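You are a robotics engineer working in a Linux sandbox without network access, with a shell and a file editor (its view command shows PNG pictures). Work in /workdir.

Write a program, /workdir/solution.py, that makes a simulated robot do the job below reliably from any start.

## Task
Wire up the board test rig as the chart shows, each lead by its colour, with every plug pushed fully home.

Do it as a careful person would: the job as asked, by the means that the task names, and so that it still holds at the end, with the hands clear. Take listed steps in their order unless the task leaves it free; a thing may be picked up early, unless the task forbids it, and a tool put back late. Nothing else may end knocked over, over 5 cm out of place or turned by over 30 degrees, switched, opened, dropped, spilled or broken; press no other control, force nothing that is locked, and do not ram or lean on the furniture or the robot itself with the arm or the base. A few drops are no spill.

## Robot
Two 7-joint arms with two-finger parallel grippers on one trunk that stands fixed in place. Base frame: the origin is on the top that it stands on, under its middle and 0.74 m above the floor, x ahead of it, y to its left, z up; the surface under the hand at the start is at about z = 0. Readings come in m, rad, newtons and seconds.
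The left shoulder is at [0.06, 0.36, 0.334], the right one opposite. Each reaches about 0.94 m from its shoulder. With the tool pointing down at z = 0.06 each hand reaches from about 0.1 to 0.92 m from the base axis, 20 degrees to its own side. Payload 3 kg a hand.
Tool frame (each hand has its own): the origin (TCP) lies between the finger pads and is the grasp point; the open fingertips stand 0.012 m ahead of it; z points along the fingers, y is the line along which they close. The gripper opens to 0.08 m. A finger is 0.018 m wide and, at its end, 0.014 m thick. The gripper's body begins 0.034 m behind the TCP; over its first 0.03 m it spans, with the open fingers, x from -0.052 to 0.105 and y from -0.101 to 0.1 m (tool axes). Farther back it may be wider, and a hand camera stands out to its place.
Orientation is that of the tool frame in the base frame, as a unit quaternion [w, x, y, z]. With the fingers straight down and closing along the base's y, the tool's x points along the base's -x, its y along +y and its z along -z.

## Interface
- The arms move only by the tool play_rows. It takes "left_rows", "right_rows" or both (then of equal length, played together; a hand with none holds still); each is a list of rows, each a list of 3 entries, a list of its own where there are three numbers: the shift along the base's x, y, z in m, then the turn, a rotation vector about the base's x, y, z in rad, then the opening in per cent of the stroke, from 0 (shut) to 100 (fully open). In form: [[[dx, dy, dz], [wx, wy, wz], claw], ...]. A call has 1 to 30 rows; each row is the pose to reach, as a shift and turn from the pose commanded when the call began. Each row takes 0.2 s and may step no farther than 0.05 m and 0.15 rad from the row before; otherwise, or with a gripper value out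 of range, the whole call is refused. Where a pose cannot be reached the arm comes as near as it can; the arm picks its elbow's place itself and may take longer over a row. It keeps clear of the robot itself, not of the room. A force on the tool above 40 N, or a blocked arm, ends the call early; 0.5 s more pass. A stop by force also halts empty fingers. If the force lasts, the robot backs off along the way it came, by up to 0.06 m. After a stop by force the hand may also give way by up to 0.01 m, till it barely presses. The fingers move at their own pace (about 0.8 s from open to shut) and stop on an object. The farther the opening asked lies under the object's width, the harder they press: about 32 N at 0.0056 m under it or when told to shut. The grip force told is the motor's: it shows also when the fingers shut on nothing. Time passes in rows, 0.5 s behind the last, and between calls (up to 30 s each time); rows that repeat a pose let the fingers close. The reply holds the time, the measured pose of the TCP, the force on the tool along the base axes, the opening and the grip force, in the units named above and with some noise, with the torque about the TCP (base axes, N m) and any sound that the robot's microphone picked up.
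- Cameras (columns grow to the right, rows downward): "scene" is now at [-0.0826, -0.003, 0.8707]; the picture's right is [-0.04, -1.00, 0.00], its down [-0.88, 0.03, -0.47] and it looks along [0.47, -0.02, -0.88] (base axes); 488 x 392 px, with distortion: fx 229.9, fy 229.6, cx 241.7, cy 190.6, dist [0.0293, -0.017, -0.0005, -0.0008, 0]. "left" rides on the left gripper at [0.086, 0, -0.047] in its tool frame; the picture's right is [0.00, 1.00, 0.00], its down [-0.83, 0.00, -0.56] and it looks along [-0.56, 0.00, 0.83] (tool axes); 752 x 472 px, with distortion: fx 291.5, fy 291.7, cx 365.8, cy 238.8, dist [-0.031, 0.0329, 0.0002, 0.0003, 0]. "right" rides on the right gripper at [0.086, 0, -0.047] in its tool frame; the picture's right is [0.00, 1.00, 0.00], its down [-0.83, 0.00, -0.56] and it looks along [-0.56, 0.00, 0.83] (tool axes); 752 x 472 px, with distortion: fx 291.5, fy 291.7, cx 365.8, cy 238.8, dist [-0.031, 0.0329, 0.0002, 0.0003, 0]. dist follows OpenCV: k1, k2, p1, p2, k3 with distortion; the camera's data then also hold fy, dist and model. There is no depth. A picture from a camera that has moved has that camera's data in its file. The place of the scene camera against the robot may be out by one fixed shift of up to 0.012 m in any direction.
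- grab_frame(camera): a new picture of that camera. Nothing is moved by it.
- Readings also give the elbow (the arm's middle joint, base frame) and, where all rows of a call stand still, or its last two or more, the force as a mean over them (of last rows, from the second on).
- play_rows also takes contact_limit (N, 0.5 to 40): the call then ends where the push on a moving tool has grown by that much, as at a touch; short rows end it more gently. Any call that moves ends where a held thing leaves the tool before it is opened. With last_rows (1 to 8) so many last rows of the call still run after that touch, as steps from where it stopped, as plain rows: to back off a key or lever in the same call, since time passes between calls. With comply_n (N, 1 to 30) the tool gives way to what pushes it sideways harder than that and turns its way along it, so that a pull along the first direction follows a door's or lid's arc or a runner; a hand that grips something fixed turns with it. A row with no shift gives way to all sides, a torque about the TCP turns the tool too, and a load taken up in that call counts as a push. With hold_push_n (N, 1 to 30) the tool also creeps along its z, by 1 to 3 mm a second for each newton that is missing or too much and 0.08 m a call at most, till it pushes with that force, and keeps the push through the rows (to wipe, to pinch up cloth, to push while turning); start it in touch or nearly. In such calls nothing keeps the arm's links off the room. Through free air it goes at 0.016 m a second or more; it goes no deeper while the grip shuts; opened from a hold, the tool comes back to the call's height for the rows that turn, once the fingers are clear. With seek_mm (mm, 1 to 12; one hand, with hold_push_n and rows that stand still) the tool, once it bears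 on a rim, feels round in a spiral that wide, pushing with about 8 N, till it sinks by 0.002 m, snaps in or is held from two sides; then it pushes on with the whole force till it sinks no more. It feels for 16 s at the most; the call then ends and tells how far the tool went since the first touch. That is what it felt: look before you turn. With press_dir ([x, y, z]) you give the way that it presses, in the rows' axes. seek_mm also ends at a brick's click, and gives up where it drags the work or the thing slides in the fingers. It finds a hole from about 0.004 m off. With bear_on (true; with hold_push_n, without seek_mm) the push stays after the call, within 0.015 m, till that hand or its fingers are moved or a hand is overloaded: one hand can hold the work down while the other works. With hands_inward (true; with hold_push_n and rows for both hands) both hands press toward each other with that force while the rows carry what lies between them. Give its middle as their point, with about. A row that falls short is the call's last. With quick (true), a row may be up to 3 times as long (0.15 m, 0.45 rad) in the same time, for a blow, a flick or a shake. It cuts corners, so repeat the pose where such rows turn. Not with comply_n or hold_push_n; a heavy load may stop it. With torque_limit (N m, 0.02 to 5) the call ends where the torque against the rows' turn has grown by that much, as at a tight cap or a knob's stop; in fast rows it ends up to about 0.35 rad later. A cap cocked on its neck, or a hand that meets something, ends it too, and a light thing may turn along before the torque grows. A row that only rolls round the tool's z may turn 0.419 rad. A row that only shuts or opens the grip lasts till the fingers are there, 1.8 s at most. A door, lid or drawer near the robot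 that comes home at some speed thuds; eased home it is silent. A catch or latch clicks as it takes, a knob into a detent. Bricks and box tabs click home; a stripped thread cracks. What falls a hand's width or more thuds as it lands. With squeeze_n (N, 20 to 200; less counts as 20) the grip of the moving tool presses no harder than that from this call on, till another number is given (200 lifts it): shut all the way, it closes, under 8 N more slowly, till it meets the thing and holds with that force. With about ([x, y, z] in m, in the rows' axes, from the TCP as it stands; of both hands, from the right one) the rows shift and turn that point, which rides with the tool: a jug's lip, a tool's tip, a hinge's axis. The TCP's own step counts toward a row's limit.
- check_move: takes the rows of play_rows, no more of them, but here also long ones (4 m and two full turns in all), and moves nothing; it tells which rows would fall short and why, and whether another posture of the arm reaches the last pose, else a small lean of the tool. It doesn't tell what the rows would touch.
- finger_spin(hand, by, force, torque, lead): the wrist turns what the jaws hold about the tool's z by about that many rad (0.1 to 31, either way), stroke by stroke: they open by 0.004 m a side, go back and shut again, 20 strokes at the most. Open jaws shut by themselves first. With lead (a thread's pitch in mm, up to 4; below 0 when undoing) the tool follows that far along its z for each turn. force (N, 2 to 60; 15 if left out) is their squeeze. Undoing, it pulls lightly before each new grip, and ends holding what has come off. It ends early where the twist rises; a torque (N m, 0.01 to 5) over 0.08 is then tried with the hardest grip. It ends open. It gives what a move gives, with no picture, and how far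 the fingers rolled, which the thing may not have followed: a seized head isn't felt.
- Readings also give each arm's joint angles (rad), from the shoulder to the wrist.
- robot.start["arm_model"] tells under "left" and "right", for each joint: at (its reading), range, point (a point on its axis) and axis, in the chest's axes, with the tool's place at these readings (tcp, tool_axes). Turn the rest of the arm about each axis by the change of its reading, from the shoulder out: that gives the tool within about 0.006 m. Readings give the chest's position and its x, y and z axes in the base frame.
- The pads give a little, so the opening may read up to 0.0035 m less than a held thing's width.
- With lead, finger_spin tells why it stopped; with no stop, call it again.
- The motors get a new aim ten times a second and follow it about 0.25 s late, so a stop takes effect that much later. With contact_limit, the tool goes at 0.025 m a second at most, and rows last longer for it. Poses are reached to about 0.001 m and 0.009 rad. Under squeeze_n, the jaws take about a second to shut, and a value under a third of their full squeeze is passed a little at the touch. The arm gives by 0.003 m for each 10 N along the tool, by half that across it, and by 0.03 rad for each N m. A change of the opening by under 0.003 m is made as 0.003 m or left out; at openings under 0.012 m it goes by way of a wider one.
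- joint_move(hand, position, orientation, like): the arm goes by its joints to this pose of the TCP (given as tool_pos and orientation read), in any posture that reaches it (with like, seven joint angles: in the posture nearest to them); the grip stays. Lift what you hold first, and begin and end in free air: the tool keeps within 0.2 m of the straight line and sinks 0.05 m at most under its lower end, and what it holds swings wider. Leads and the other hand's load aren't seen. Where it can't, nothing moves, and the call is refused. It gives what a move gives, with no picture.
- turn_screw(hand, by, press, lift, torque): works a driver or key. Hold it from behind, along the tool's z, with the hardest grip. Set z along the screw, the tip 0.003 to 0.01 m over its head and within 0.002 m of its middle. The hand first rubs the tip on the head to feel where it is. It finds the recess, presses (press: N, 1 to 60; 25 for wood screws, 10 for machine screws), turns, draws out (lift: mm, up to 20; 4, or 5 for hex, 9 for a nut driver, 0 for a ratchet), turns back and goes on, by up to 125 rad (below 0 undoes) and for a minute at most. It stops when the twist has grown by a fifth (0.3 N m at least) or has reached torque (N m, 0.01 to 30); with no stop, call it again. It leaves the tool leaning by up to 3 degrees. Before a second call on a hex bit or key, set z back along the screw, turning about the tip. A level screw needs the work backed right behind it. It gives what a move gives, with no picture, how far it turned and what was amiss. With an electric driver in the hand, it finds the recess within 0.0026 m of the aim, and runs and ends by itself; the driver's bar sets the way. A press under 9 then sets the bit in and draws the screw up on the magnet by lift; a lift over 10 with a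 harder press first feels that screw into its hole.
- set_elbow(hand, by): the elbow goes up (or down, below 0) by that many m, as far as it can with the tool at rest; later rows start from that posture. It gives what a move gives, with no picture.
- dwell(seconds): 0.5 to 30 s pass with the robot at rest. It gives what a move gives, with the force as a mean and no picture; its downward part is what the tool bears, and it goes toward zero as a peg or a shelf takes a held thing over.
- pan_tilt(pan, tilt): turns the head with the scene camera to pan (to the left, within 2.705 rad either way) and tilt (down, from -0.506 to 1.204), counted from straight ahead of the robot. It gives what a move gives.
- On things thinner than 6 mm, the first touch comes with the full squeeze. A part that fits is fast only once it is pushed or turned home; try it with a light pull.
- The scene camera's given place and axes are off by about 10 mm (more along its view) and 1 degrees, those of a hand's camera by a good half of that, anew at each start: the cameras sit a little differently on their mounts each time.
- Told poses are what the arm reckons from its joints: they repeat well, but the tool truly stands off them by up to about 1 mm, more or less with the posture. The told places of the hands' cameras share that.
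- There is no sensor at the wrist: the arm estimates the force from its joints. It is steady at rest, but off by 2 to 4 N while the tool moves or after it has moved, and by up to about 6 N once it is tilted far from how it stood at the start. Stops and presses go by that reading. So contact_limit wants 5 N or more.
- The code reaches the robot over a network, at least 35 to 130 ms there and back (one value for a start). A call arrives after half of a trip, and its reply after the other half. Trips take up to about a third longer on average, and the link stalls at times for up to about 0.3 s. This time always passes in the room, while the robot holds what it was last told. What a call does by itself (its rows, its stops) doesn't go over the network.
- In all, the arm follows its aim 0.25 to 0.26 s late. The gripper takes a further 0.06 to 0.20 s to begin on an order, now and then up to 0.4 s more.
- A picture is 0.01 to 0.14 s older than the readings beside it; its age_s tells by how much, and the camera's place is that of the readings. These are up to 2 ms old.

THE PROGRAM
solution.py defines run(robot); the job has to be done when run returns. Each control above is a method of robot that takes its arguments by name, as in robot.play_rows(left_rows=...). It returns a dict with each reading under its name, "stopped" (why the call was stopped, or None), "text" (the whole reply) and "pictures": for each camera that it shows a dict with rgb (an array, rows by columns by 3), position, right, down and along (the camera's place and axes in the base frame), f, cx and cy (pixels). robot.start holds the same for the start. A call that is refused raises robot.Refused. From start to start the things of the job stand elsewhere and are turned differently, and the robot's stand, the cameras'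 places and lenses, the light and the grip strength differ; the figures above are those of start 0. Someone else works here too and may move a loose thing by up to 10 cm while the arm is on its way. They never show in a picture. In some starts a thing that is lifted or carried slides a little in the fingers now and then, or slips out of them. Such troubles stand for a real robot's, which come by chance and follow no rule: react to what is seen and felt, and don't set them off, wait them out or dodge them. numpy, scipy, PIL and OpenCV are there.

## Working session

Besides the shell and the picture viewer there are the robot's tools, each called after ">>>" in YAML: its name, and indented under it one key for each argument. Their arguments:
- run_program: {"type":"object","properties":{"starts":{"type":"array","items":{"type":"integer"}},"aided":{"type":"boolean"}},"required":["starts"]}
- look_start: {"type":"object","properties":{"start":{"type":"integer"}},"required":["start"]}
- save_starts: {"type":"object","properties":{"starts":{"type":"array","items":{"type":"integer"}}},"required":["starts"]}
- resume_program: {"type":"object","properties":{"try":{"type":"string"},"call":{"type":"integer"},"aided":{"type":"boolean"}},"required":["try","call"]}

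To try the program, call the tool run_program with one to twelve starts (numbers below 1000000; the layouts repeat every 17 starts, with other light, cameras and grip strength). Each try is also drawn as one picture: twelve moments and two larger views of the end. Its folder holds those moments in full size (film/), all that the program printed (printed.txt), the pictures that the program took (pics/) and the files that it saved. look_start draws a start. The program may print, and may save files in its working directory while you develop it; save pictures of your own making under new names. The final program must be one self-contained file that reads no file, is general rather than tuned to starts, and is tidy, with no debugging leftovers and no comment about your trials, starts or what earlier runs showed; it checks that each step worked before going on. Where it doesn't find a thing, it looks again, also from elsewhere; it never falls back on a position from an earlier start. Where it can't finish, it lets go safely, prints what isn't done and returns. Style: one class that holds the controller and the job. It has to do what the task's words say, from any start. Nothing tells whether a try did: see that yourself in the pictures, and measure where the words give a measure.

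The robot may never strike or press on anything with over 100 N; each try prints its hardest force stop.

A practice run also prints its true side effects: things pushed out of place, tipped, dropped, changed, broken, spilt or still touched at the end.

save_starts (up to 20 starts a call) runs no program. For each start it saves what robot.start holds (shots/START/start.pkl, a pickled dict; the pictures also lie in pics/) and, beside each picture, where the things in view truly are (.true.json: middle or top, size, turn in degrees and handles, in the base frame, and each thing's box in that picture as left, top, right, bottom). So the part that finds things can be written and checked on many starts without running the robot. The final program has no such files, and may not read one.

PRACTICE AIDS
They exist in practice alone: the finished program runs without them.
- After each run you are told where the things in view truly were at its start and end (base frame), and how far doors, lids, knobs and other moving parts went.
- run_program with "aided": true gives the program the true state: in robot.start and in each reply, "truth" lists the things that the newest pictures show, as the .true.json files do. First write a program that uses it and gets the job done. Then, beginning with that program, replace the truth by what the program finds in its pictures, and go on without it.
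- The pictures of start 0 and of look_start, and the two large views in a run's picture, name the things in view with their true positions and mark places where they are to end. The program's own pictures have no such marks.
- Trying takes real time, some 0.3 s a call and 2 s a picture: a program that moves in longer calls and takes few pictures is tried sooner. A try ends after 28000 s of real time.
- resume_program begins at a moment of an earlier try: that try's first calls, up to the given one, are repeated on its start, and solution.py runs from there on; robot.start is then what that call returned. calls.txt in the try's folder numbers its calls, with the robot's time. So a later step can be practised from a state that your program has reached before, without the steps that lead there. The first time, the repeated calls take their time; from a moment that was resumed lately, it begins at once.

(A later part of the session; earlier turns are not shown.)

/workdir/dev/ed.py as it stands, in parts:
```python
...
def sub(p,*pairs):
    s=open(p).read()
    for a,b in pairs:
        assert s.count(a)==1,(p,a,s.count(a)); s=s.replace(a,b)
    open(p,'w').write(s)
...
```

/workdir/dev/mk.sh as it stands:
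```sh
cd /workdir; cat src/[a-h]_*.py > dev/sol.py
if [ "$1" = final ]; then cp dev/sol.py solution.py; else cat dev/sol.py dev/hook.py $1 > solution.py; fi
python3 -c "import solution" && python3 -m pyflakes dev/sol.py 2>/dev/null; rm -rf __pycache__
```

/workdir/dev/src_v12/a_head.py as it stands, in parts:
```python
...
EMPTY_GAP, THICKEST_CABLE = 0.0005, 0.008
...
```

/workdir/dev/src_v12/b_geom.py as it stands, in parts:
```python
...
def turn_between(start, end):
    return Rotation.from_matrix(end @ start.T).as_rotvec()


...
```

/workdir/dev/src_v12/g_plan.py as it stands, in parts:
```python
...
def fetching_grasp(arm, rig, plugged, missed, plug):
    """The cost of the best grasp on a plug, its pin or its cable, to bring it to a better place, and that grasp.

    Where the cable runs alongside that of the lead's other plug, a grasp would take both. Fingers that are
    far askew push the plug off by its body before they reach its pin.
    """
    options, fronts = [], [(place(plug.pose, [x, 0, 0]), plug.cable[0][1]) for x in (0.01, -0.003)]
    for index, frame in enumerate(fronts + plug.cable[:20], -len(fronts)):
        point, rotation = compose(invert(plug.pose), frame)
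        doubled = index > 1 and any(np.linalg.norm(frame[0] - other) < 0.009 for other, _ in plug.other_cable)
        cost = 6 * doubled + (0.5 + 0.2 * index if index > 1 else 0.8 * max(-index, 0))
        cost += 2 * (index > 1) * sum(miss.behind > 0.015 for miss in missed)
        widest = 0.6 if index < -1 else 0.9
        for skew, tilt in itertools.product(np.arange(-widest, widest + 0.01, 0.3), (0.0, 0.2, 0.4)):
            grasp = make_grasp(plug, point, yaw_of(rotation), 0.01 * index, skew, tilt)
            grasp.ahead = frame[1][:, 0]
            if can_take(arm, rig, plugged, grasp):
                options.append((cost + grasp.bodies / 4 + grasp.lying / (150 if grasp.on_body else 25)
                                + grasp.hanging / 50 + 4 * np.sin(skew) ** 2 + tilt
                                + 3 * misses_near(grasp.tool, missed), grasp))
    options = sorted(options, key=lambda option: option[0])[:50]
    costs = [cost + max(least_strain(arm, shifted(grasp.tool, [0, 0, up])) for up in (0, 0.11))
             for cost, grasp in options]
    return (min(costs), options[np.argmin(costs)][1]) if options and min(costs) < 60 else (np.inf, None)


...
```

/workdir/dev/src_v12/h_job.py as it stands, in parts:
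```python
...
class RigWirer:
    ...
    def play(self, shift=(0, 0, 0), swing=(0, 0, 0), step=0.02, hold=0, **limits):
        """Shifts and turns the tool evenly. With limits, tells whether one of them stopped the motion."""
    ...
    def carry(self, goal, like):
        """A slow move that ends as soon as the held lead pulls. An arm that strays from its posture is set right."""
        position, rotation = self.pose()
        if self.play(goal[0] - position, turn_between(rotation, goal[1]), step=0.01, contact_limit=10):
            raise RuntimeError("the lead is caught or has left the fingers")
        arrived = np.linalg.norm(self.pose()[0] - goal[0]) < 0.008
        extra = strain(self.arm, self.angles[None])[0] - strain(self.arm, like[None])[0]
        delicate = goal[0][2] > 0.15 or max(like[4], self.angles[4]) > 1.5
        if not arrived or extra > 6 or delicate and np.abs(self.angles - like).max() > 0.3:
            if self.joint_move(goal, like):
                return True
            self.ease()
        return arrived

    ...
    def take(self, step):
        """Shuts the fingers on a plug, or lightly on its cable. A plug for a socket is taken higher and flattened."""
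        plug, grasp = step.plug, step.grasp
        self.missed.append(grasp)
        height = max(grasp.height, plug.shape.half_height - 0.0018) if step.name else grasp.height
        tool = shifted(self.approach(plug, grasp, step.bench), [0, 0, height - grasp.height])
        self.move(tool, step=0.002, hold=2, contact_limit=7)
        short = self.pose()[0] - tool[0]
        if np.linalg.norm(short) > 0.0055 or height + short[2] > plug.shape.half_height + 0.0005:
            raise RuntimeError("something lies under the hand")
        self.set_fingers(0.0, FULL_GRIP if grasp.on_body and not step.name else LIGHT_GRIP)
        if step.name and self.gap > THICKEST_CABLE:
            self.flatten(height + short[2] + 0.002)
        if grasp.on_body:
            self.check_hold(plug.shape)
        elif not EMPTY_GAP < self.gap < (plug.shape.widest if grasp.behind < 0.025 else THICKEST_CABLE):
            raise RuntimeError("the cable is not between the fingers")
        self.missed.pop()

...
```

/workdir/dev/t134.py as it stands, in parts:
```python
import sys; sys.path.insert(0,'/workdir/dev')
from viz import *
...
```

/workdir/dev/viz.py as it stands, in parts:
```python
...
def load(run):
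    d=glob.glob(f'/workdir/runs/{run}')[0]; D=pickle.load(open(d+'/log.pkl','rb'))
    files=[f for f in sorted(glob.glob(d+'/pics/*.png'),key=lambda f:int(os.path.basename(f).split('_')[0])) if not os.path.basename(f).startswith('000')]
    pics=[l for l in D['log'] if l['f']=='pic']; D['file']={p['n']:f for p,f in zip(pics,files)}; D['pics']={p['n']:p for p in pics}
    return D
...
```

```bash
cd /workdir; python3 - <<'E'
import sys; sys.path.insert(0,'/workdir/dev')
from ed import *
sub('h_job.py',
('''        if self.play(goal[0] - position, turn_between(rotation, goal[1]), step=0.01, contact_limit=10):
            raise RuntimeError("the lead is caught or has left the fingers")
''','''        if self.play(goal[0] - position, turn_between(rotation, goal[1]), step=0.01, contact_limit=10):
            raise RuntimeError("the lead is caught or has left the fingers")
        if self.gap < EMPTY_GAP:
            raise RuntimeError("the lead has left the fingers")
'''),
('''        elif not EMPTY_GAP < self.gap < (plug.shape.widest if grasp.behind < 0.025 else THICKEST_CABLE):
''','''        elif not EMPTY_GAP < self.gap < (THICKEST_CABLE if grasp.behind else plug.shape.widest):
'''))
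sub('g_plan.py',
('''    Where the cable runs alongside that of the lead's other plug, a grasp would take both. Fingers that are
    far askew push the plug off by its body before they reach its pin.
''','''    Where the cable runs alongside that of the lead's other plug, a grasp would take both. Fingers that are
    far askew push the plug off by its body before they reach its pin, and at its boot they slip off its edge.
'''),
('''        cost += 2 * (index > 1) * sum(miss.behind > 0.015 for miss in missed)
''','''        cost += 2 * (index > 1) * sum(miss.behind > 0.015 for miss in missed) + 100 * (index == 2)
'''))
E
cat src/d_cam.py src/e_sock.py
```

```text
# ---------------------------------------------------------------- cameras

def told_pose(picture):
    axes = np.array([picture["right"], picture["down"], picture["along"]], float).T
    return np.array(picture["position"], float), Rotation.from_matrix(axes).as_matrix()


def make_view(picture, nominal=(np.zeros(3), np.eye(3)), error=np.zeros(6)):
    """A picture with the poses of its camera and of the tool that carries it at nominal, off by error."""
    told = told_pose(picture)
    lens = np.array([[picture["f"], 0, picture["cx"]], [0, picture["fy"], picture["cy"]], [0, 0, 1]])
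    return SimpleNamespace(rgb=picture["rgb"], lens=lens, dist=np.array(picture["dist"], float),
                           pose=compose(told, (error[:3], turn(error[3:]))), tool=compose(told, invert(nominal)))


def project(view, points):
    local = within(view.pose, points)
    x, y = np.moveaxis(np.clip(local[..., :2] / np.maximum(local[..., 2:], 1e-4), -3, 3), -1, 0)
    k1, k2, p1, p2, k3 = view.dist
    r2 = np.minimum(x * x + y * y, 3.0)
    gain = 1 + r2 * (k1 + r2 * (k2 + r2 * k3))
    u = x * gain + 2 * p1 * x * y + p2 * (r2 + 2 * x * x)
    v = y * gain + 2 * p2 * x * y + p1 * (r2 + 2 * y * y)
    return np.stack([u, v], -1) * np.diag(view.lens)[:2] + view.lens[:2, 2]


def in_picture(view, pixels, margin=2):
    return ((pixels > margin) & (pixels < np.array(view.rgb.shape[1::-1]) - 1 - margin)).all(-1)


def sample(image, pixels, how=cv2.INTER_LINEAR):
    return cv2.remap(image, pixels.astype(np.float32), None, how, borderMode=cv2.BORDER_REPLICATE)


def plane_grid(corner, across, down, width, height):
    return corner + np.arange(width)[None, :, None] * across + np.arange(height)[:, None, None] * down


def colour_score(rgb, grey, colour):
    """How far each pixel differs toward a lead's colour from grey, the bench's colour in that light."""
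    r, g, b = np.moveaxis(np.log((rgb + 4.0) / (grey + 4.0)), -1, 0)
    if colour == "black":
        return -np.maximum(np.maximum(r, g), b)
    if colour == "white":
        return np.minimum(np.minimum(r, g), b)
    if colour == "yellow":
        return np.minimum(r, g) - b
    own, first, second = {"red": (r, g, b), "green": (g, r, b), "blue": (b, r, g)}[colour]
    return own - np.maximum(first, second)


def colour_share(rgb, grey, colour, shades=False):
    """From 0 to 1, how much each pixel has a lead's colour.

    With shades, black and white get a longer scale, on which a plug's edge shows against its shadow.
    """
    scale = SHADE_SCALES[colour] if shades and colour in SHADE_SCALES else COLOUR_SCALES[colour]
    return np.interp(colour_score(rgb, grey, colour), scale, (0, 1)).astype(np.float32)

# ---------------------------------------------------------------- seeing the rig

def spot_meters(view, grid, yellow, blue):
    """The middles of the largest patches on a grid that are at least so yellow and so blue, or None."""
    rgb = sample(view.rgb, project(view, grid)) + 4.0
    rgb /= np.median(rgb.reshape(-1, 3), axis=0)
    r, g, b = np.moveaxis(rgb / rgb.sum(2, keepdims=True), -1, 0)
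    middles = []
    for mask in (np.minimum(r, g) - b > yellow, b - r > blue):
        mask = cv2.morphologyEx(mask.astype(np.uint8), cv2.MORPH_CLOSE, np.ones((5, 5), np.uint8))
        mask = cv2.morphologyEx(mask, cv2.MORPH_OPEN, np.ones((7, 7), np.uint8))
        count, labels, stats, _ = cv2.connectedComponentsWithStats(mask)
        if count < 2:
            return None
        middles.append(grid[labels == 1 + stats[1:, cv2.CC_STAT_AREA].argmax()].mean(0))
    return middles if 0.22 < middles[0][1] - middles[1][1] < 0.40 else None


def spot_rig(view):
    """The rig's rough pose from the tops of the yellow and the blue meter in a view from above, or None."""
    grid = plane_grid(np.array([0.72, 0.6, 0.1]), np.array([0, -0.004, 0]), np.array([-0.004, 0, 0]), 300, 95)
    middles = spot_meters(view, grid, 0.18, 0.2)
    return middles and (np.mean(middles, 0) - [0.058, 0.02, 0.1], np.eye(3))


def read_chart(view, rig):
    """Each lead's two sockets, by the colours of the lines that leave the sockets on the chart, or None.

    The chart draws the rig's front to scale, and the USB lead fits only the two USB sockets.
    """
    chart = compose(rig, (CHART_MIDDLE, heading(0, -CHART_LEAN)))
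    grid = plane_grid(np.array([0, 0.36, 0.12]), np.array([0, -0.003, 0]), np.array([0, 0, -0.003]), 240, 80)
    middles = spot_meters(view, place(chart, grid), 0.12, 0.12)
    if middles is None:
        return None
    yellow_y, blue_y = (np.mean(INSTRUMENTS[k][:2]) for k in (1, 3))
    left = (middles[0] - middles[1]) / (yellow_y - blue_y)
    down = np.cross(left, chart[1][:, 0])
    names = [name for name in SOCKETS if "USB" not in name]
    ends, scores = [colour for colour in PLUGS if PLUGS[colour] is BANANA] * 2, []
    for name in names:
        grid = plane_grid(middles[0] + (SOCKETS[name] - yellow_y - 0.02) * left + 0.049 * down, 0.001 * left,
                          0.001 * down, 35, 10)
        shades = np.array(sorted(sample(view.rgb, project(view, grid)).mean(0), key=sum))
        scores.append([colour_score(shades[:12].mean(0), shades[-12:].mean(0), colour) for colour in ends])
    sockets, picks = linear_sum_assignment(scores, maximize=True)
    if np.array(scores)[sockets, picks].min() < 0.04:
        return None
    colours = {names[socket]: ends[pick] for socket, pick in zip(sockets, picks)}
    colours.update({name: "white" for name in SOCKETS if name not in names})
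    return {colour: [name for name in SOCKETS if colours.get(name) == colour] for colour in PLUGS}


def socket_likeness(image, pixel_size, blur, usb=False):
    """For each place in a square-on image, the share of its contrast that a socket's ring and hole explain."""
    size = 2 * round(0.0115 / pixel_size) + 1
    x, y = np.meshgrid(*[(np.arange(4 * size) - (4 * size - 1) / 2) * pixel_size / 4] * 2)
    radius = np.hypot(x, y)
    hole = np.maximum(np.abs(x) - 0.0073, np.abs(y) - 0.0036) if usb else radius - 0.003

    def shrunk(layer):
        layer = cv2.GaussianBlur(layer.astype(np.float32), (0, 0), 4 * blur / pixel_size,
                                 borderType=cv2.BORDER_REPLICATE)
        return cv2.resize(layer, (size, size), interpolation=cv2.INTER_AREA)

    window = (shrunk(radius) < 0.0115).astype(np.float32)
    layers = (np.ones_like(x), x, y, radius < 0.009, np.abs(hole) < 0.0003, hole < 0)
    basis = np.linalg.qr(np.stack([(shrunk(layer) * window).ravel() for layer in layers], 1))[0]
    basis = np.ascontiguousarray(basis.T.reshape(-1, size, size), np.float32)
    explained, contrast = 0, 6 * window.sum()
    for channel in cv2.split(image.astype(np.float32) - 80):
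        parts = [cv2.matchTemplate(channel, pattern, cv2.TM_CCORR) ** 2 for pattern in basis]
        contrast = contrast + cv2.matchTemplate(channel ** 2, window, cv2.TM_CCORR) - sum(parts[:3])
        explained = explained + sum(parts[3:])
    return explained / contrast


def find_socket(view, rig, name, reach):
    """Where a free socket shows on the rig's front, within reach of where it should be, or None."""
    point, pixel_size = socket_point(rig, name), 0.0004
    if not in_picture(view, project(view, point), 25):
        return None
    steps = int(reach / pixel_size)
    half = steps + round(0.0115 / pixel_size)
    across, down = -pixel_size * rig[1][:, 1], -pixel_size * rig[1][:, 2]
    grid = plane_grid(point - half * (across + down), across, down, 2 * half + 1, 2 * half + 1)
    blur = 0.75 * np.linalg.norm(point - view.pose[0]) / view.lens[0, 0]
    likeness = socket_likeness(sample(view.rgb, project(view, grid), cv2.INTER_CUBIC), pixel_size, blur, "USB" in name)
    row, column = np.unravel_index(likeness.argmax(), likeness.shape)
    if likeness[row, column] < (0.55 if "USB" in name else 0.8) or max(abs(row - steps), abs(column - steps)) == steps:
        return None

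    def peak(before, at, after):
        return 0.5 * (before - after) / (before - 2 * at + after - 1e-12)

    return (point + (column - steps + peak(*likeness[row, column - 1:column + 2])) * across
            + (row - steps + peak(*likeness[row - 1:row + 2, column])) * down)


def socket_rays(view, origin):
    """The directions from the camera to all that looks like a socket on a rig's front at about this origin."""
    grid = plane_grid(origin + [0, 0.44, 0.088], np.array([0, -0.001, 0]), np.array([0, 0, -0.001]), 800, 96)
    likeness = socket_likeness(sample(view.rgb, project(view, grid), cv2.INTER_CUBIC), 0.001, 0.001)
    rows, columns = np.nonzero((likeness == cv2.dilate(likeness, np.ones((15, 15)))) & (likeness > 0.6))
    border = (len(grid) - len(likeness)) // 2
    return grid[rows + border, columns + border] - view.pose[0]


def match_sockets(view, guess):
    """The rig's pose near a guess, from the row of sockets in one picture, or None."""
    slides = np.arange(-0.09, 0.09, 0.001)
    places = slides[:, None, None] + np.array(list(SOCKETS.values()))
    most, best = 4.5, None
    for plane in np.arange(-0.08, 0.081, 0.016):
        rays = socket_rays(view, guess[0] + [plane, 0, 0])
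        for yaw, depth in itertools.product(np.arange(-0.12, 0.121, 0.01), np.arange(-0.008, 0.009, 0.002)):
            rig = guess[0] + [plane + depth, 0, 0], heading(yaw)
            camera, local = within(rig, view.pose[0]), rays @ rig[1]
            hits = camera - local * camera[0] / local[:, :1]
            misses = np.abs(hits[:, 1, None] - places).min(2)
            counts = np.exp(-(misses / 0.003) ** 2) @ (np.abs(hits[:, 2] - SOCKET_HEIGHT) < 0.02)
            if counts.max() > most:
                most, best = counts.max(), (place(rig, [0, slides[counts.argmax()], 0]), rig[1])
    return best


def between_fingers(view):
    """The pixel midway between the shut fingers, from the edges between their dark pads and the metal."""
    grid = plane_grid(PAD_FRONT - [0, 0.02, 0.004], np.array([0, 1e-4, 0]), np.array([0, 0, 5e-4]), 401, 17)
    shades = sample(view.rgb, project(view, place(view.tool, grid)), cv2.INTER_CUBIC).mean((0, 2))
    slope = cv2.GaussianBlur(np.gradient(np.log(shades + 4))[None], (0, 0), 2)[0]
    middles, halves = np.meshgrid(np.arange(150, 251), np.arange(68, 100))
    best = (np.maximum(slope[middles + halves], 0) * np.maximum(-slope[middles - halves], 0)).argmax()
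    return project(view, place(view.tool, grid[8, middles.flat[best]]))


def adjust(pictures, nominal, rig):
    """The rig's pose and the camera's error on its mount, from several pictures of the sockets, or None."""
    def unpack(values):
        return (np.r_[values[:2], 0], heading(values[2])), [make_view(p, nominal, values[3:]) for p in pictures]

    values = np.r_[rig[0][:2], yaw_of(rig[1]), np.zeros(6)]
    for reach in (0.02, 0.012, 0.006, 0.004):
        rig, views = unpack(values)
        found = [(k, name, find_socket(view, rig, name, reach)) for k, view in enumerate(views) for name in SOCKETS]
        found = [(k, name, project(views[k], point)) for k, name, point in found if point is not None]
        if len(found) < 4:
            return None
        middle = between_fingers(views[0])

        def residuals(trial):
            trial_rig, trial_views = unpack(trial)
            errors = [project(trial_views[k], socket_point(trial_rig, name)) - pixel for k, name, pixel in found]
            fingers = project(trial_views[0], place(trial_views[0].tool, PAD_FRONT))[0] - middle[0]
            return np.r_[np.ravel(errors), trial[3:] / np.repeat([0.02, 0.2], 3),
                         [fingers] * (30 if reach < 0.005 else 0)]

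        result = least_squares(residuals, values, loss="soft_l1", x_scale=0.01)
        values = result.x
    if len(found) < 20 or np.median(np.abs(result.fun)) > 0.6:
        return None
    return unpack(values)[0], values[3:]


def socket_offset(view, rig, name, plugged):
    """How far a socket shows from where it should be, judged by itself and its neighbours, or None."""
    offsets, weights = [], []
    for other in SOCKETS:
        distance = abs(SOCKETS[other] - SOCKETS[name])
        point = find_socket(view, rig, other, 0.004) if distance < 0.08 and other not in plugged else None
        if point is not None:
            offsets.append(point - socket_point(rig, other))
            weights.append(1 / (0.02 + distance) ** 2)
    return np.average(offsets, 0, weights) if offsets else None
```

```bash
cd /workdir; sh dev/mk.sh final; awk 'length>120' solution.py; python3 -m pyflakes solution.py; grep -n -i -E 'start [0-9]|trial|debug|todo|open\(|pickle|truth' solution.py; wc -l solution.py; rm -rf dev/src_v13; cp -r src dev/src_v13
```

```text
531:        def residuals(trial):
532:            trial_rig, trial_views = unpack(trial)
533:            errors = [project(trial_views[k], socket_point(trial_rig, name)) - pixel for k, name, pixel in found]
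534:            fingers = project(trial_views[0], place(trial_views[0].tool, PAD_FRONT))[0] - middle[0]
535:            return np.r_[np.ravel(errors), trial[3:] / np.repeat([0.02, 0.2], 3),
626:        def misfit(trial):
627:            return np.sum((project(view, place(moved(trial), points)) - edges) * normals, axis=1)
629:        def residuals(trial):
630:            error = misfit(trial)[found] / ((span or reach) / 2.5)
631:            return np.r_[np.sign(error) * np.sqrt(np.log1p(error ** 2)), trial]
1923 solution.py
python3.13: No module named pyflakes
```

>>> run_program:
  starts: [187,189,190,192,195,197,199,200,247,227,208,201]

```text
start 187: the program ran to its end; ended at 1513 s after 768 calls; force stops 0; side effects: none; picture: runs/045_start187/film.png
truly, at the start (base frame, m): black rig lead middle [0.313, 0.361, 0.003]; black test plug middle [0.429, 0.333, 0.006], turned -114.0 degrees; black test plug middle [0.412, 0.295, 0.006], turned -114.0 degrees; red rig lead middle [0.297, 0.137, 0.003]; red test plug middle [0.388, 0.215, 0.006], turned -59.0 degrees; red test plug middle [0.409, 0.179, 0.006], turned -59.0 degrees; green rig lead middle [0.249, -0.031, 0.003]; green test plug middle [0.336, 0.053, 0.006], turned -58.0 degrees; green test plug middle [0.356, 0.018, 0.006], turned -55.0 degrees; yellow rig lead middle [0.249, -0.067, 0.003]; yellow test plug middle [0.37, -0.033, 0.006], turned -76.0 degrees; yellow test plug middle [0.363, -0.068, 0.006], turned -82.0 degrees; white rig lead middle [0.317, -0.169, 0.002]; white test plug middle [0.423, -0.118, 0.005], turned -75.0 degrees; white test plug middle [0.434, -0.158, 0.005], turned -75.0 degrees; blue rig lead middle [0.246, -0.308, 0.003]
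truly, at the end (base frame, m): black rig lead middle [0.386, 0.128, 0.029]; black test plug middle [0.457, 0.239, 0.04], turned -89.0 degrees; black test plug middle [0.458, 0.018, 0.04], turned -137.0 degrees; red rig lead middle [0.343, 0.246, 0.02]; red test plug middle [0.456, 0.311, 0.04], turned -90.0 degrees; red test plug middle [0.457, 0.183, 0.04], turned -90.0 degrees; green rig lead middle [0.384, -0.141, 0.026]; green test plug middle [0.458, -0.185, 0.04], turned -126.0 degrees; green test plug middle [0.457, -0.054, 0.04], turned -108.0 degrees; yellow rig lead middle [0.351, 0.092, 0.018]; yellow test plug middle [0.458, 0.111, 0.04], turned -90.0 degrees; yellow test plug middle [0.458, 0.054, 0.04], turned 89.0 degrees; white rig lead middle [0.353, -0.182, 0.016]; white test plug middle [0.454, -0.091, 0.039], turned -86.0 degrees; white test plug middle [0.455, -0.257, 0.04], turned -91.0 degrees; blue rig lead middle [0.358, -0.078, 0.027]
Trouble: something lies under the hand
Trouble: something lies under the hand
Trouble: the plug is not between the fingers
Trouble: something lies under the hand
Trouble: something lies under the hand
Trouble: the pin does not enter the socket

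start 189: the program ran to its end; ended at 1273 s after 637 calls; force stops 0; side effects: none; picture: runs/045_start189/film.png
truly, at the start (base frame, m): black rig lead middle [0.189, 0.102, 0.003]; black test plug middle [0.308, 0.117, 0.006], turned -93.0 degrees; black test plug middle [0.306, 0.075, 0.006], turned -93.0 degrees; red rig lead middle [0.291, 0.093, 0.004]; red test plug middle [0.399, 0.142, 0.006], turned -76.0 degrees; red test plug middle [0.41, 0.101, 0.006], turned -76.0 degrees; green rig lead middle [0.31, -0.023, 0.003]; green test plug middle [0.405, 0.05, 0.006], turned -63.0 degrees; green test plug middle [0.425, 0.012, 0.006], turned -63.0 degrees; yellow rig lead middle [0.282, -0.11, 0.003]; yellow test plug middle [0.402, -0.108, 0.006], turned -99.0 degrees; yellow test plug middle [0.396, -0.15, 0.006], turned -99.0 degrees; white rig lead middle [0.285, -0.209, 0.002]; white test plug middle [0.402, -0.218, 0.005], turned -105.0 degrees; white test plug middle [0.392, -0.259, 0.005], turned -105.0 degrees; blue rig lead middle [0.294, -0.385, 0.003]
truly, at the end (base frame, m): black rig lead middle [0.377, 0.078, 0.025]; black test plug middle [0.458, 0.189, 0.04], turned -90.0 degrees; red rig lead middle [0.359, 0.195, 0.02]; red test plug middle [0.457, 0.133, 0.04], turned -90.0 degrees; red test plug middle [0.458, 0.261, 0.04], turned -90.0 degrees; green rig lead middle [0.364, -0.165, 0.024]; yellow rig lead middle [0.358, 0.057, 0.017]; yellow test plug middle [0.457, 0.061, 0.04], turned -90.0 degrees; white rig lead middle [0.353, -0.217, 0.016]; white test plug middle [0.455, -0.14, 0.04], turned -88.0 degrees; white test plug middle [0.455, -0.307, 0.04], turned -91.0 degrees; blue rig lead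 middle [0.355, -0.132, 0.032]

start 190: the program ran to its end; ended at 1247 s after 630 calls; force stops 0; side effects: none; picture: runs/045_start190/film.png
truly, at the start (base frame, m): black rig lead middle [0.291, 0.241, 0.003]; black test plug middle [0.393, 0.304, 0.006], turned -69.0 degrees; black test plug middle [0.408, 0.265, 0.006], turned -69.0 degrees; red rig lead middle [0.233, 0.141, 0.003]; red test plug middle [0.349, 0.173, 0.006], turned -85.0 degrees; red test plug middle [0.352, 0.131, 0.006], turned -85.0 degrees; green rig lead middle [0.263, 0.017, 0.003]; green test plug middle [0.36, 0.084, 0.006], turned -69.0 degrees; green test plug middle [0.382, 0.047, 0.007], turned -62.0 degrees; yellow rig lead middle [0.321, -0.014, 0.003]; yellow test plug middle [0.438, -0.043, 0.006], turned -113.0 degrees; yellow test plug middle [0.42, -0.081, 0.006], turned -111.0 degrees; white rig lead middle [0.232, -0.077, 0.002]; white test plug middle [0.344, -0.108, 0.005], turned -111.0 degrees; white test plug middle [0.328, -0.146, 0.005], turned -118.0 degrees; blue rig lead middle [0.328, -0.327, 0.003]
truly, at the end (base frame, m): black rig lead middle [0.384, 0.127, 0.031]; black test plug middle [0.458, 0.239, 0.04], turned -90.0 degrees; black test plug middle [0.457, 0.018, 0.04], turned -107.0 degrees; red rig lead middle [0.354, 0.245, 0.021]; red test plug middle [0.458, 0.183, 0.04], turned -90.0 degrees; red test plug middle [0.458, 0.311, 0.04], turned -90.0 degrees; green rig lead middle [0.356, -0.119, 0.02]; green test plug middle [0.457, -0.185, 0.04], turned -90.0 degrees; green test plug middle [0.457, -0.054, 0.04], turned -90.0 degrees; yellow rig lead middle [0.348, 0.061, 0.026]; yellow test plug middle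 [0.457, 0.111, 0.04], turned 90.0 degrees; yellow test plug middle [0.457, 0.054, 0.04], turned 90.0 degrees; white rig lead middle [0.348, -0.173, 0.019]; white test plug middle [0.455, -0.091, 0.04], turned -88.0 degrees; white test plug middle [0.455, -0.257, 0.04], turned -90.0 degrees; blue rig lead middle [0.361, -0.074, 0.026]

start 192: the program ran to its end; ended at 1145 s after 576 calls; force stops 0; side effects: none; picture: runs/045_start192/film.png
truly, at the start (base frame, m): black rig lead middle [0.28, 0.311, 0.003]; black test plug middle [0.395, 0.278, 0.006], turned -116.0 degrees; black test plug middle [0.377, 0.24, 0.006], turned -116.0 degrees; red rig lead middle [0.218, 0.153, 0.003]; red test plug middle [0.335, 0.183, 0.006], turned -86.0 degrees; red test plug middle [0.338, 0.141, 0.006], turned -86.0 degrees; green rig lead middle [0.305, 0.1, 0.002]; green test plug middle [0.414, 0.155, 0.006], turned -82.0 degrees; green test plug middle [0.42, 0.113, 0.006], turned -82.0 degrees; yellow rig lead middle [0.317, -0.01, 0.003]; yellow test plug middle [0.412, 0.065, 0.006], turned -62.0 degrees; yellow test plug middle [0.431, 0.028, 0.006], turned -62.0 degrees; white rig lead middle [0.309, -0.129, 0.002]; white test plug middle [0.427, -0.134, 0.005], turned -102.0 degrees; white test plug middle [0.418, -0.175, 0.005], turned -102.0 degrees; blue rig lead middle [0.264, -0.314, 0.003]
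truly, at the end (base frame, m): black rig lead middle [0.388, 0.124, 0.03]; black test plug middle [0.458, 0.239, 0.04], turned -89.0 degrees; red rig lead middle [0.354, 0.249, 0.021]; red test plug middle [0.457, 0.183, 0.04], turned -90.0 degrees; red test plug middle [0.458, 0.311, 0.04], turned -90.0 degrees; green rig lead middle [0.36, -0.117, 0.021]; green test plug middle [0.458, -0.054, 0.04], turned -90.0 degrees; yellow rig lead middle [0.342, 0.084, 0.019]; yellow test plug middle [0.458, 0.111, 0.04], turned -90.0 degrees; yellow test plug middle [0.458, 0.054, 0.04], turned -90.0 degrees; white rig lead middle [0.35, -0.174, 0.024]; white test plug middle [0.455, -0.091, 0.04], turned -88.0 degrees; white test plug middle [0.454, -0.256, 0.04], turned -92.0 degrees; blue rig lead middle [0.362, -0.097, 0.029]
Trouble: the plug is not between the fingers

start 195: the program ran to its end; ended at 1096 s after 545 calls; force stops 0; side effects: none; picture: runs/045_start195/film.png
truly, at the start (base frame, m): black rig lead middle [0.278, 0.129, 0.003]; black test plug middle [0.387, 0.179, 0.006], turned -75.0 degrees; black test plug middle [0.398, 0.138, 0.006], turned -75.0 degrees; red rig lead middle [0.224, -0.027, 0.003]; red test plug middle [0.312, 0.055, 0.006], turned -57.0 degrees; red test plug middle [0.335, 0.019, 0.006], turned -57.0 degrees; green rig lead middle [0.303, -0.063, 0.003]; green test plug middle [0.418, -0.028, 0.006], turned -83.0 degrees; green test plug middle [0.423, -0.07, 0.006], turned -83.0 degrees; yellow rig lead middle [0.237, -0.124, 0.003]; yellow test plug middle [0.352, -0.09, 0.006], turned -84.0 degrees; yellow test plug middle [0.357, -0.132, 0.006], turned -84.0 degrees; white rig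 lead middle [0.274, -0.265, 0.002]; white test plug middle [0.391, -0.273, 0.005], turned -104.0 degrees; white test plug middle [0.381, -0.314, 0.005], turned -104.0 degrees; blue rig lead middle [0.35, -0.423, 0.003]
truly, at the end (base frame, m): black rig lead middle [0.384, 0.028, 0.029]; black test plug middle [0.457, 0.139, 0.04], turned -89.0 degrees; black test plug middle [0.457, -0.082, 0.04], turned 159.0 degrees; red rig lead middle [0.353, 0.146, 0.021]; red test plug middle [0.456, 0.083, 0.04], turned -90.0 degrees; red test plug middle [0.458, 0.211, 0.04], turned -90.0 degrees; green rig lead middle [0.356, -0.218, 0.021]; yellow rig lead middle [0.346, -0.019, 0.021]; yellow test plug middle [0.458, 0.011, 0.04], turned -90.0 degrees; white rig lead middle [0.35, -0.266, 0.018]; white test plug middle [0.455, -0.19, 0.04], turned -90.0 degrees; white test plug middle [0.455, -0.356, 0.04], turned -92.0 degrees; blue rig lead middle [0.368, -0.164, 0.026]; blue test plug middle [0.457, -0.118, 0.04], turned -90.0 degrees; blue test plug middle [0.458, -0.249, 0.04], turned -90.0 degrees

start 197: the program ran to its end; ended at 1065 s after 574 calls; force stops 0; side effects: none; picture: runs/045_start197/film.png
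truly, at the start (base frame, m): black rig lead middle [0.299, 0.286, 0.003]; black test plug middle [0.418, 0.297, 0.006], turned -95.0 degrees; black test plug middle [0.415, 0.255, 0.006], turned -95.0 degrees; red rig lead middle [0.185, 0.041, 0.003]; red test plug middle [0.304, 0.058, 0.006], turned -92.0 degrees; red test plug middle [0.302, 0.016, 0.006], turned -92.0 degrees; green rig lead middle [0.305, 0.112, 0.003]; green test plug middle [0.425, 0.107, 0.006], turned -102.0 degrees; green test plug middle [0.416, 0.066, 0.006], turned -102.0 degrees; yellow rig lead middle [0.248, -0.02, 0.002]; yellow test plug middle [0.369, -0.037, 0.006], turned -119.0 degrees; yellow test plug middle [0.349, -0.074, 0.006], turned -119.0 degrees; white rig lead middle [0.235, -0.141, 0.002]; white test plug middle [0.352, -0.135, 0.005], turned -97.0 degrees; white test plug middle [0.347, -0.177, 0.005], turned -97.0 degrees; blue rig lead middle [0.274, -0.33, 0.003]
truly, at the end (base frame, m): black rig lead middle [0.374, 0.129, 0.023]; black test plug middle [0.458, 0.018, 0.04], turned -90.0 degrees; black test plug middle [0.457, 0.239, 0.04], turned -90.0 degrees; red rig lead middle [0.354, 0.246, 0.021]; red test plug middle [0.458, 0.183, 0.04], turned -90.0 degrees; red test plug middle [0.458, 0.311, 0.04], turned -90.0 degrees; green rig lead middle [0.346, -0.114, 0.018]; green test plug middle [0.458, -0.054, 0.04], turned -90.0 degrees; green test plug middle [0.458, -0.185, 0.04], turned -90.0 degrees; yellow rig lead middle [0.345, 0.08, 0.021]; yellow test plug middle [0.457, 0.054, 0.04], turned -90.0 degrees; yellow test plug middle [0.458, 0.111, 0.04], turned -90.0 degrees; white rig lead middle [0.348, -0.169, 0.019]; white test plug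 middle [0.455, -0.09, 0.04], turned -89.0 degrees; white test plug middle [0.454, -0.256, 0.04], turned -94.0 degrees; blue rig lead middle [0.357, -0.082, 0.028]

start 199: the program ran to its end; ended at 1247 s after 615 calls; force stops 0; side effects: none; picture: runs/045_start199/film.png
truly, at the start (base frame, m): black rig lead middle [0.3, 0.433, 0.003]; black test plug middle [0.409, 0.381, 0.006], turned -125.0 degrees; black test plug middle [0.384, 0.347, 0.006], turned -125.0 degrees; red rig lead middle [0.317, 0.249, 0.003]; red test plug middle [0.433, 0.282, 0.006], turned -84.0 degrees; red test plug middle [0.437, 0.24, 0.006], turned -84.0 degrees; green rig lead middle [0.282, 0.104, 0.004]; green test plug middle [0.391, 0.156, 0.006], turned -76.0 degrees; green test plug middle [0.401, 0.115, 0.006], turned -76.0 degrees; yellow rig lead middle [0.308, 0.087, 0.004]; yellow test plug middle [0.421, 0.045, 0.006], turned -120.0 degrees; yellow test plug middle [0.399, 0.009, 0.006], turned -118.0 degrees; white rig lead middle [0.274, -0.064, 0.003]; white test plug middle [0.389, -0.031, 0.005], turned -90.0 degrees; white test plug middle [0.388, -0.081, 0.005], turned -81.0 degrees; blue rig lead middle [0.301, -0.082, 0.004]
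truly, at the end (base frame, m): black rig lead middle [0.385, 0.228, 0.026]; black test plug middle [0.457, 0.339, 0.04], turned -89.0 degrees; black test plug middle [0.457, 0.118, 0.04], turned 79.0 degrees; red rig lead middle [0.354, 0.345, 0.021]; red test plug middle [0.458, 0.283, 0.04], turned -90.0 degrees; red test plug middle [0.458, 0.411, 0.04], turned -90.0 degrees; green rig lead middle [0.357, -0.03, 0.02]; green test plug middle [0.458, -0.085, 0.04], turned -90.0 degrees; green test plug middle [0.457, 0.046, 0.04], turned -90.0 degrees; yellow rig lead middle [0.346, 0.179, 0.022]; yellow test plug middle [0.458, 0.154, 0.04], turned -90.0 degrees; yellow test plug middle [0.458, 0.211, 0.04], turned -90.0 degrees; white rig lead middle [0.349, -0.073, 0.018]; white test plug middle [0.455, 0.009, 0.04], turned -88.0 degrees; white test plug middle [0.455, -0.157, 0.04], turned -90.0 degrees; blue rig lead middle [0.345, 0.017, 0.018]

start 200: the program ran to its end; ended at 1245 s after 628 calls; force stops 0; side effects: none; picture: runs/045_start200/film.png
truly, at the start (base frame, m): black rig lead middle [0.257, 0.333, 0.003]; black test plug middle [0.375, 0.312, 0.006], turned -110.0 degrees; black test plug middle [0.361, 0.273, 0.006], turned -110.0 degrees; red rig lead middle [0.247, 0.13, 0.003]; red test plug middle [0.355, 0.183, 0.006], turned -74.0 degrees; red test plug middle [0.367, 0.143, 0.006], turned -74.0 degrees; green rig lead middle [0.304, 0.063, 0.003]; green test plug middle [0.423, 0.073, 0.006], turned -95.0 degrees; green test plug middle [0.419, 0.031, 0.006], turned -95.0 degrees; yellow rig lead middle [0.249, -0.004, 0.003]; yellow test plug middle [0.366, -0.035, 0.006], turned -115.0 degrees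; yellow test plug middle [0.348, -0.073, 0.006], turned -115.0 degrees; white rig lead middle [0.326, -0.114, 0.002]; white test plug middle [0.441, -0.134, 0.005], turned -110.0 degrees; white test plug middle [0.427, -0.173, 0.005], turned -110.0 degrees; blue rig lead middle [0.254, -0.33, 0.003]
truly, at the end (base frame, m): black rig lead middle [0.385, 0.127, 0.029]; black test plug middle [0.457, 0.239, 0.04], turned -89.0 degrees; black test plug middle [0.457, 0.018, 0.04], turned -91.0 degrees; red rig lead middle [0.354, 0.244, 0.021]; red test plug middle [0.457, 0.183, 0.04], turned -90.0 degrees; red test plug middle [0.457, 0.311, 0.04], turned -90.0 degrees; green rig lead middle [0.357, -0.117, 0.019]; yellow rig lead middle [0.349, 0.069, 0.018]; yellow test plug middle [0.457, 0.054, 0.04], turned -91.0 degrees; yellow test plug middle [0.457, 0.111, 0.04], turned -90.0 degrees; white rig lead middle [0.349, -0.164, 0.019]; white test plug middle [0.455, -0.09, 0.04], turned -89.0 degrees; white test plug middle [0.455, -0.257, 0.04], turned -91.0 degrees; blue rig lead middle [0.358, -0.092, 0.027]
Trouble: the plug does not snap home

start 247: the program ran to its end; ended at 1233 s after 643 calls; force stops 0; side effects: none; picture: runs/045_start247/film.png
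truly, at the start (base frame, m): black rig lead middle [0.303, 0.312, 0.005]; black test plug middle [0.404, 0.378, 0.006], turned -72.0 degrees; black test plug middle [0.421, 0.334, 0.006], turned -65.0 degrees; red rig lead middle [0.326, 0.29, 0.003]; red test plug middle [0.444, 0.262, 0.006], turned -113.0 degrees; red test plug middle [0.426, 0.224, 0.006], turned -111.0 degrees; green rig lead middle [0.24, 0.143, 0.003]; green test plug middle [0.352, 0.186, 0.006], turned -79.0 degrees; green test plug middle [0.36, 0.144, 0.006], turned -79.0 degrees; yellow rig lead middle [0.243, 0.013, 0.004]; yellow test plug middle [0.34, 0.086, 0.006], turned -62.0 degrees; yellow test plug middle [0.346, 0.063, 0.006], turned -55.0 degrees; white rig lead middle [0.261, -0.019, 0.003]; white test plug middle [0.38, -0.009, 0.005], turned -95.0 degrees; white test plug middle [0.371, -0.05, 0.005], turned -91.0 degrees; blue rig lead middle [0.309, -0.126, 0.003]
truly, at the end (base frame, m): black rig lead middle [0.391, 0.235, 0.028]; red rig lead middle [0.371, 0.318, 0.021]; green rig lead middle [0.357, -0.021, 0.022]; green test plug middle [0.458, -0.085, 0.04], turned -90.0 degrees; green test plug middle [0.458, 0.046, 0.04], turned -90.0 degrees; yellow rig lead middle [0.349, 0.179, 0.015]; white rig lead middle [0.35, -0.065, 0.018]; white test plug middle [0.455, 0.01, 0.04], turned -90.0 degrees; white test plug middle [0.455, -0.157, 0.04], turned -90.0 degrees; blue rig lead middle [0.358, 0.025, 0.028]; blue test plug middle [0.458, 0.082, 0.04], turned 62.0 degrees; blue test plug middle [0.457, -0.049, 0.04], turned -90.0 degrees

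start 227: the program ran to its end; ended at 1318 s after 652 calls; force stops 0; side effects: none; picture: runs/045_start227/film.png
truly, at the start (base frame, m): black rig lead middle [0.25, 0.238, 0.003]; black test plug middle [0.346, 0.309, 0.006], turned -62.0 degrees; black test plug middle [0.364, 0.272, 0.006], turned -68.0 degrees; red rig lead middle [0.24, 0.177, 0.004]; red test plug middle [0.36, 0.179, 0.006], turned -98.0 degrees; red test plug middle [0.354, 0.138, 0.006], turned -99.0 degrees; green rig lead middle [0.26, 0.057, 0.003]; green test plug middle [0.372, 0.097, 0.006], turned -80.0 degrees; green test plug middle [0.379, 0.055, 0.006], turned -80.0 degrees; yellow rig lead middle [0.281, -0.091, 0.004]; yellow test plug middle [0.393, -0.044, 0.006], turned -81.0 degrees; yellow test plug middle [0.401, -0.085, 0.006], turned -77.0 degrees; white rig lead middle [0.27, -0.099, 0.004]; white test plug middle [0.379, -0.144, 0.005], turned -126.0 degrees; white test plug middle [0.355, -0.179, 0.005], turned -119.0 degrees; blue rig lead middle [0.312, -0.27, 0.003]
truly, at the end (base frame, m): black rig lead middle [0.383, 0.126, 0.031]; black test plug middle [0.457, 0.239, 0.04], turned -89.0 degrees; black test plug middle [0.457, 0.018, 0.04], turned 57.0 degrees; red rig lead middle [0.354, 0.246, 0.021]; red test plug middle [0.456, 0.183, 0.04], turned -90.0 degrees; red test plug middle [0.458, 0.311, 0.04], turned -90.0 degrees; green rig lead middle [0.356, -0.117, 0.02]; green test plug middle [0.457, -0.185, 0.04], turned -90.0 degrees; green test plug middle [0.458, -0.054, 0.04], turned -90.0 degrees; yellow rig lead middle [0.347, 0.088, 0.023]; yellow test plug middle [0.458, 0.111, 0.04], turned 90.0 degrees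; yellow test plug middle [0.458, 0.054, 0.04], turned 90.0 degrees; white rig lead middle [0.364, -0.174, 0.02]; white test plug middle [0.455, -0.257, 0.04], turned -91.0 degrees; white test plug middle [0.455, -0.09, 0.04], turned -89.0 degrees; blue rig lead middle [0.361, -0.071, 0.026]

start 208: the program ran to its end; ended at 1341 s after 681 calls; force stops 0; side effects: none; picture: runs/045_start208/film.png
truly, at the start (base frame, m): black rig lead middle [0.249, 0.271, 0.003]; black test plug middle [0.357, 0.323, 0.006], turned -74.0 degrees; black test plug middle [0.368, 0.283, 0.006], turned -74.0 degrees; red rig lead middle [0.161, 0.125, 0.003]; red test plug middle [0.277, 0.158, 0.006], turned -84.0 degrees; red test plug middle [0.281, 0.116, 0.006], turned -84.0 degrees; green rig lead middle [0.245, 0.064, 0.003]; green test plug middle [0.357, 0.105, 0.006], turned -80.0 degrees; green test plug middle [0.364, 0.063, 0.006], turned -80.0 degrees; yellow rig lead middle [0.255, -0.012, 0.002]; yellow test plug middle [0.37, -0.006, 0.006], turned -87.0 degrees; yellow test plug middle [0.372, -0.048, 0.006], turned -87.0 degrees; white rig lead middle [0.18, -0.08, 0.002]; white test plug middle [0.293, -0.049, 0.005], turned -85.0 degrees; white test plug middle [0.297, -0.091, 0.005], turned -85.0 degrees; blue rig lead middle [0.286, -0.261, 0.003]
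truly, at the end (base frame, m): black rig lead middle [0.307, 0.183, 0.033]; black test plug middle [0.407, 0.068, 0.04], turned -90.0 degrees; black test plug middle [0.408, 0.289, 0.04], turned 17.0 degrees; red rig lead middle [0.305, 0.296, 0.021]; red test plug middle [0.408, 0.233, 0.04], turned -90.0 degrees; red test plug middle [0.408, 0.361, 0.04], turned -90.0 degrees; green rig lead middle [0.307, -0.069, 0.02]; green test plug middle [0.408, -0.135, 0.04], turned -90.0 degrees; green test plug middle [0.407, -0.004, 0.04], turned -90.0 degrees; yellow rig lead middle [0.294, 0.137, 0.018]; yellow test plug middle [0.408, 0.161, 0.04], turned -90.0 degrees; yellow test plug middle [0.407, 0.104, 0.04], turned -90.0 degrees; white rig lead middle [0.299, -0.12, 0.019]; white test plug middle [0.405, -0.041, 0.04], turned -88.0 degrees; white test plug middle [0.405, -0.207, 0.04], turned -91.0 degrees; blue rig lead middle [0.308, -0.044, 0.026]
Trouble: stopped (left hand): the arm was blocked (hand on something outside); the commanded pose is now the measured one

start 201: the program ran to its end; ended at 1565 s after 822 calls; force stops 0; side effects: none; picture: runs/045_start201/film.png
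truly, at the start (base frame, m): black rig lead middle [0.176, 0.088, 0.003]; black test plug middle [0.262, 0.172, 0.006], turned -57.0 degrees; black test plug middle [0.286, 0.137, 0.006], turned -56.0 degrees; red rig lead middle [0.265, 0.017, 0.004]; red test plug middle [0.37, 0.074, 0.006], turned -75.0 degrees; red test plug middle [0.385, 0.035, 0.006], turned -70.0 degrees; green rig lead middle [0.199, 0.016, 0.005]; green test plug middle [0.311, -0.027, 0.006], turned -121.0 degrees; green test plug middle [0.289, -0.062, 0.006], turned -126.0 degrees; yellow rig lead middle [0.248, -0.074, 0.003]; yellow test plug middle [0.362, -0.112, 0.006], turned -118.0 degrees; yellow test plug middle [0.343, -0.149, 0.006], turned -119.0 degrees; white rig lead middle [0.216, -0.19, 0.002]; white test plug middle [0.333, -0.203, 0.005], turned -106.0 degrees; white test plug middle [0.321, -0.243, 0.005], turned -106.0 degrees; blue rig lead middle [0.248, -0.311, 0.003]
truly, at the end (base frame, m): black rig lead middle [0.33, 0.029, 0.038]; black test plug middle [0.407, -0.082, 0.04], turned 90.0 degrees; black test plug middle [0.407, 0.139, 0.04], turned -90.0 degrees; red rig lead middle [0.301, 0.154, 0.028]; red test plug middle [0.407, 0.083, 0.04], turned -90.0 degrees; red test plug middle [0.408, 0.211, 0.04], turned 89.0 degrees; green rig lead middle [0.297, -0.228, 0.018]; green test plug middle [0.408, -0.154, 0.04], turned -90.0 degrees; green test plug middle [0.407, -0.285, 0.04], turned -90.0 degrees; yellow rig lead middle [0.296, -0.021, 0.02]; yellow test plug middle [0.408, -0.046, 0.04], turned -90.0 degrees; yellow test plug middle [0.408, 0.011, 0.04], turned -90.0 degrees; white rig lead middle [0.297, -0.272, 0.019]; white test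 plug middle [0.404, -0.191, 0.04], turned -89.0 degrees; white test plug middle [0.404, -0.356, 0.04], turned -92.0 degrees; blue rig lead middle [0.309, -0.177, 0.026]
Trouble: the plug does not snap home
Trouble: the plug does not snap home
```

```bash
cd /workdir; head -14 runs/045_start208/calls.txt | cut -c1-330; grep -n -i -B2 -A3 'blocked' runs/045_start208/calls.txt | cut -c1-300 | head; ls runs/045_start208 runs/045_start208/pics | tail -8
cat > dev/endpics.py <<'E'
import sys,glob,json,cv2,numpy as np
rows=[]
for r in sys.argv[1:]:
    P=sorted(glob.glob(f'/workdir/runs/{r}/pics/*.png'),key=lambda p:int(p.split('/')[-1].split('_')[0]))
    P=[p for p in P if 'scene' not in p and 'mark' not in p][-14:]
    ys=[json.load(open(p[:-4]+'.json'))['position'][1] for p in P]
    o=np.argsort(ys); top=max(ys[-12:]); pick=[P[int(np.argmin([abs(y-t) for y in ys]))] for t in (top-0.46,top-0.30,top-0.12)]
    ims=[]
    for p in pick:
        im=cv2.imread(p)[110:370,120:630]; im=np.clip(im*(125/np.median(im)),0,255).astype(np.uint8); ims.append(im)
    row=np.hstack(ims); cv2.putText(row,r,(5,20),0,.7,(255,0,255),2); rows.append(row)
cv2.imwrite('/tmp/m.png',np.vstack(rows))
E
python3 dev/endpics.py 045_start187 045_start189 045_start190 045_start192 045_start195 045_start197
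```

```text
1 3.6 s play_rows
2 5.2 s joint_move
3 8.2 s joint_move
4 10.2 s play_rows
5 12.9 s joint_move
6 14.8 s joint_move
7 18.0 s play_rows
8 19.9 s joint_move
9 23.7 s joint_move
10 26.0 s joint_move
11 26.1 s grab_frame
12 27.7 s joint_move
13 30.0 s joint_move
14 31.1 s joint_move
729_left.json
729_left.png
731_left.json
731_left.png
733_left.json
733_left.png
740_right.json
740_right.png
```

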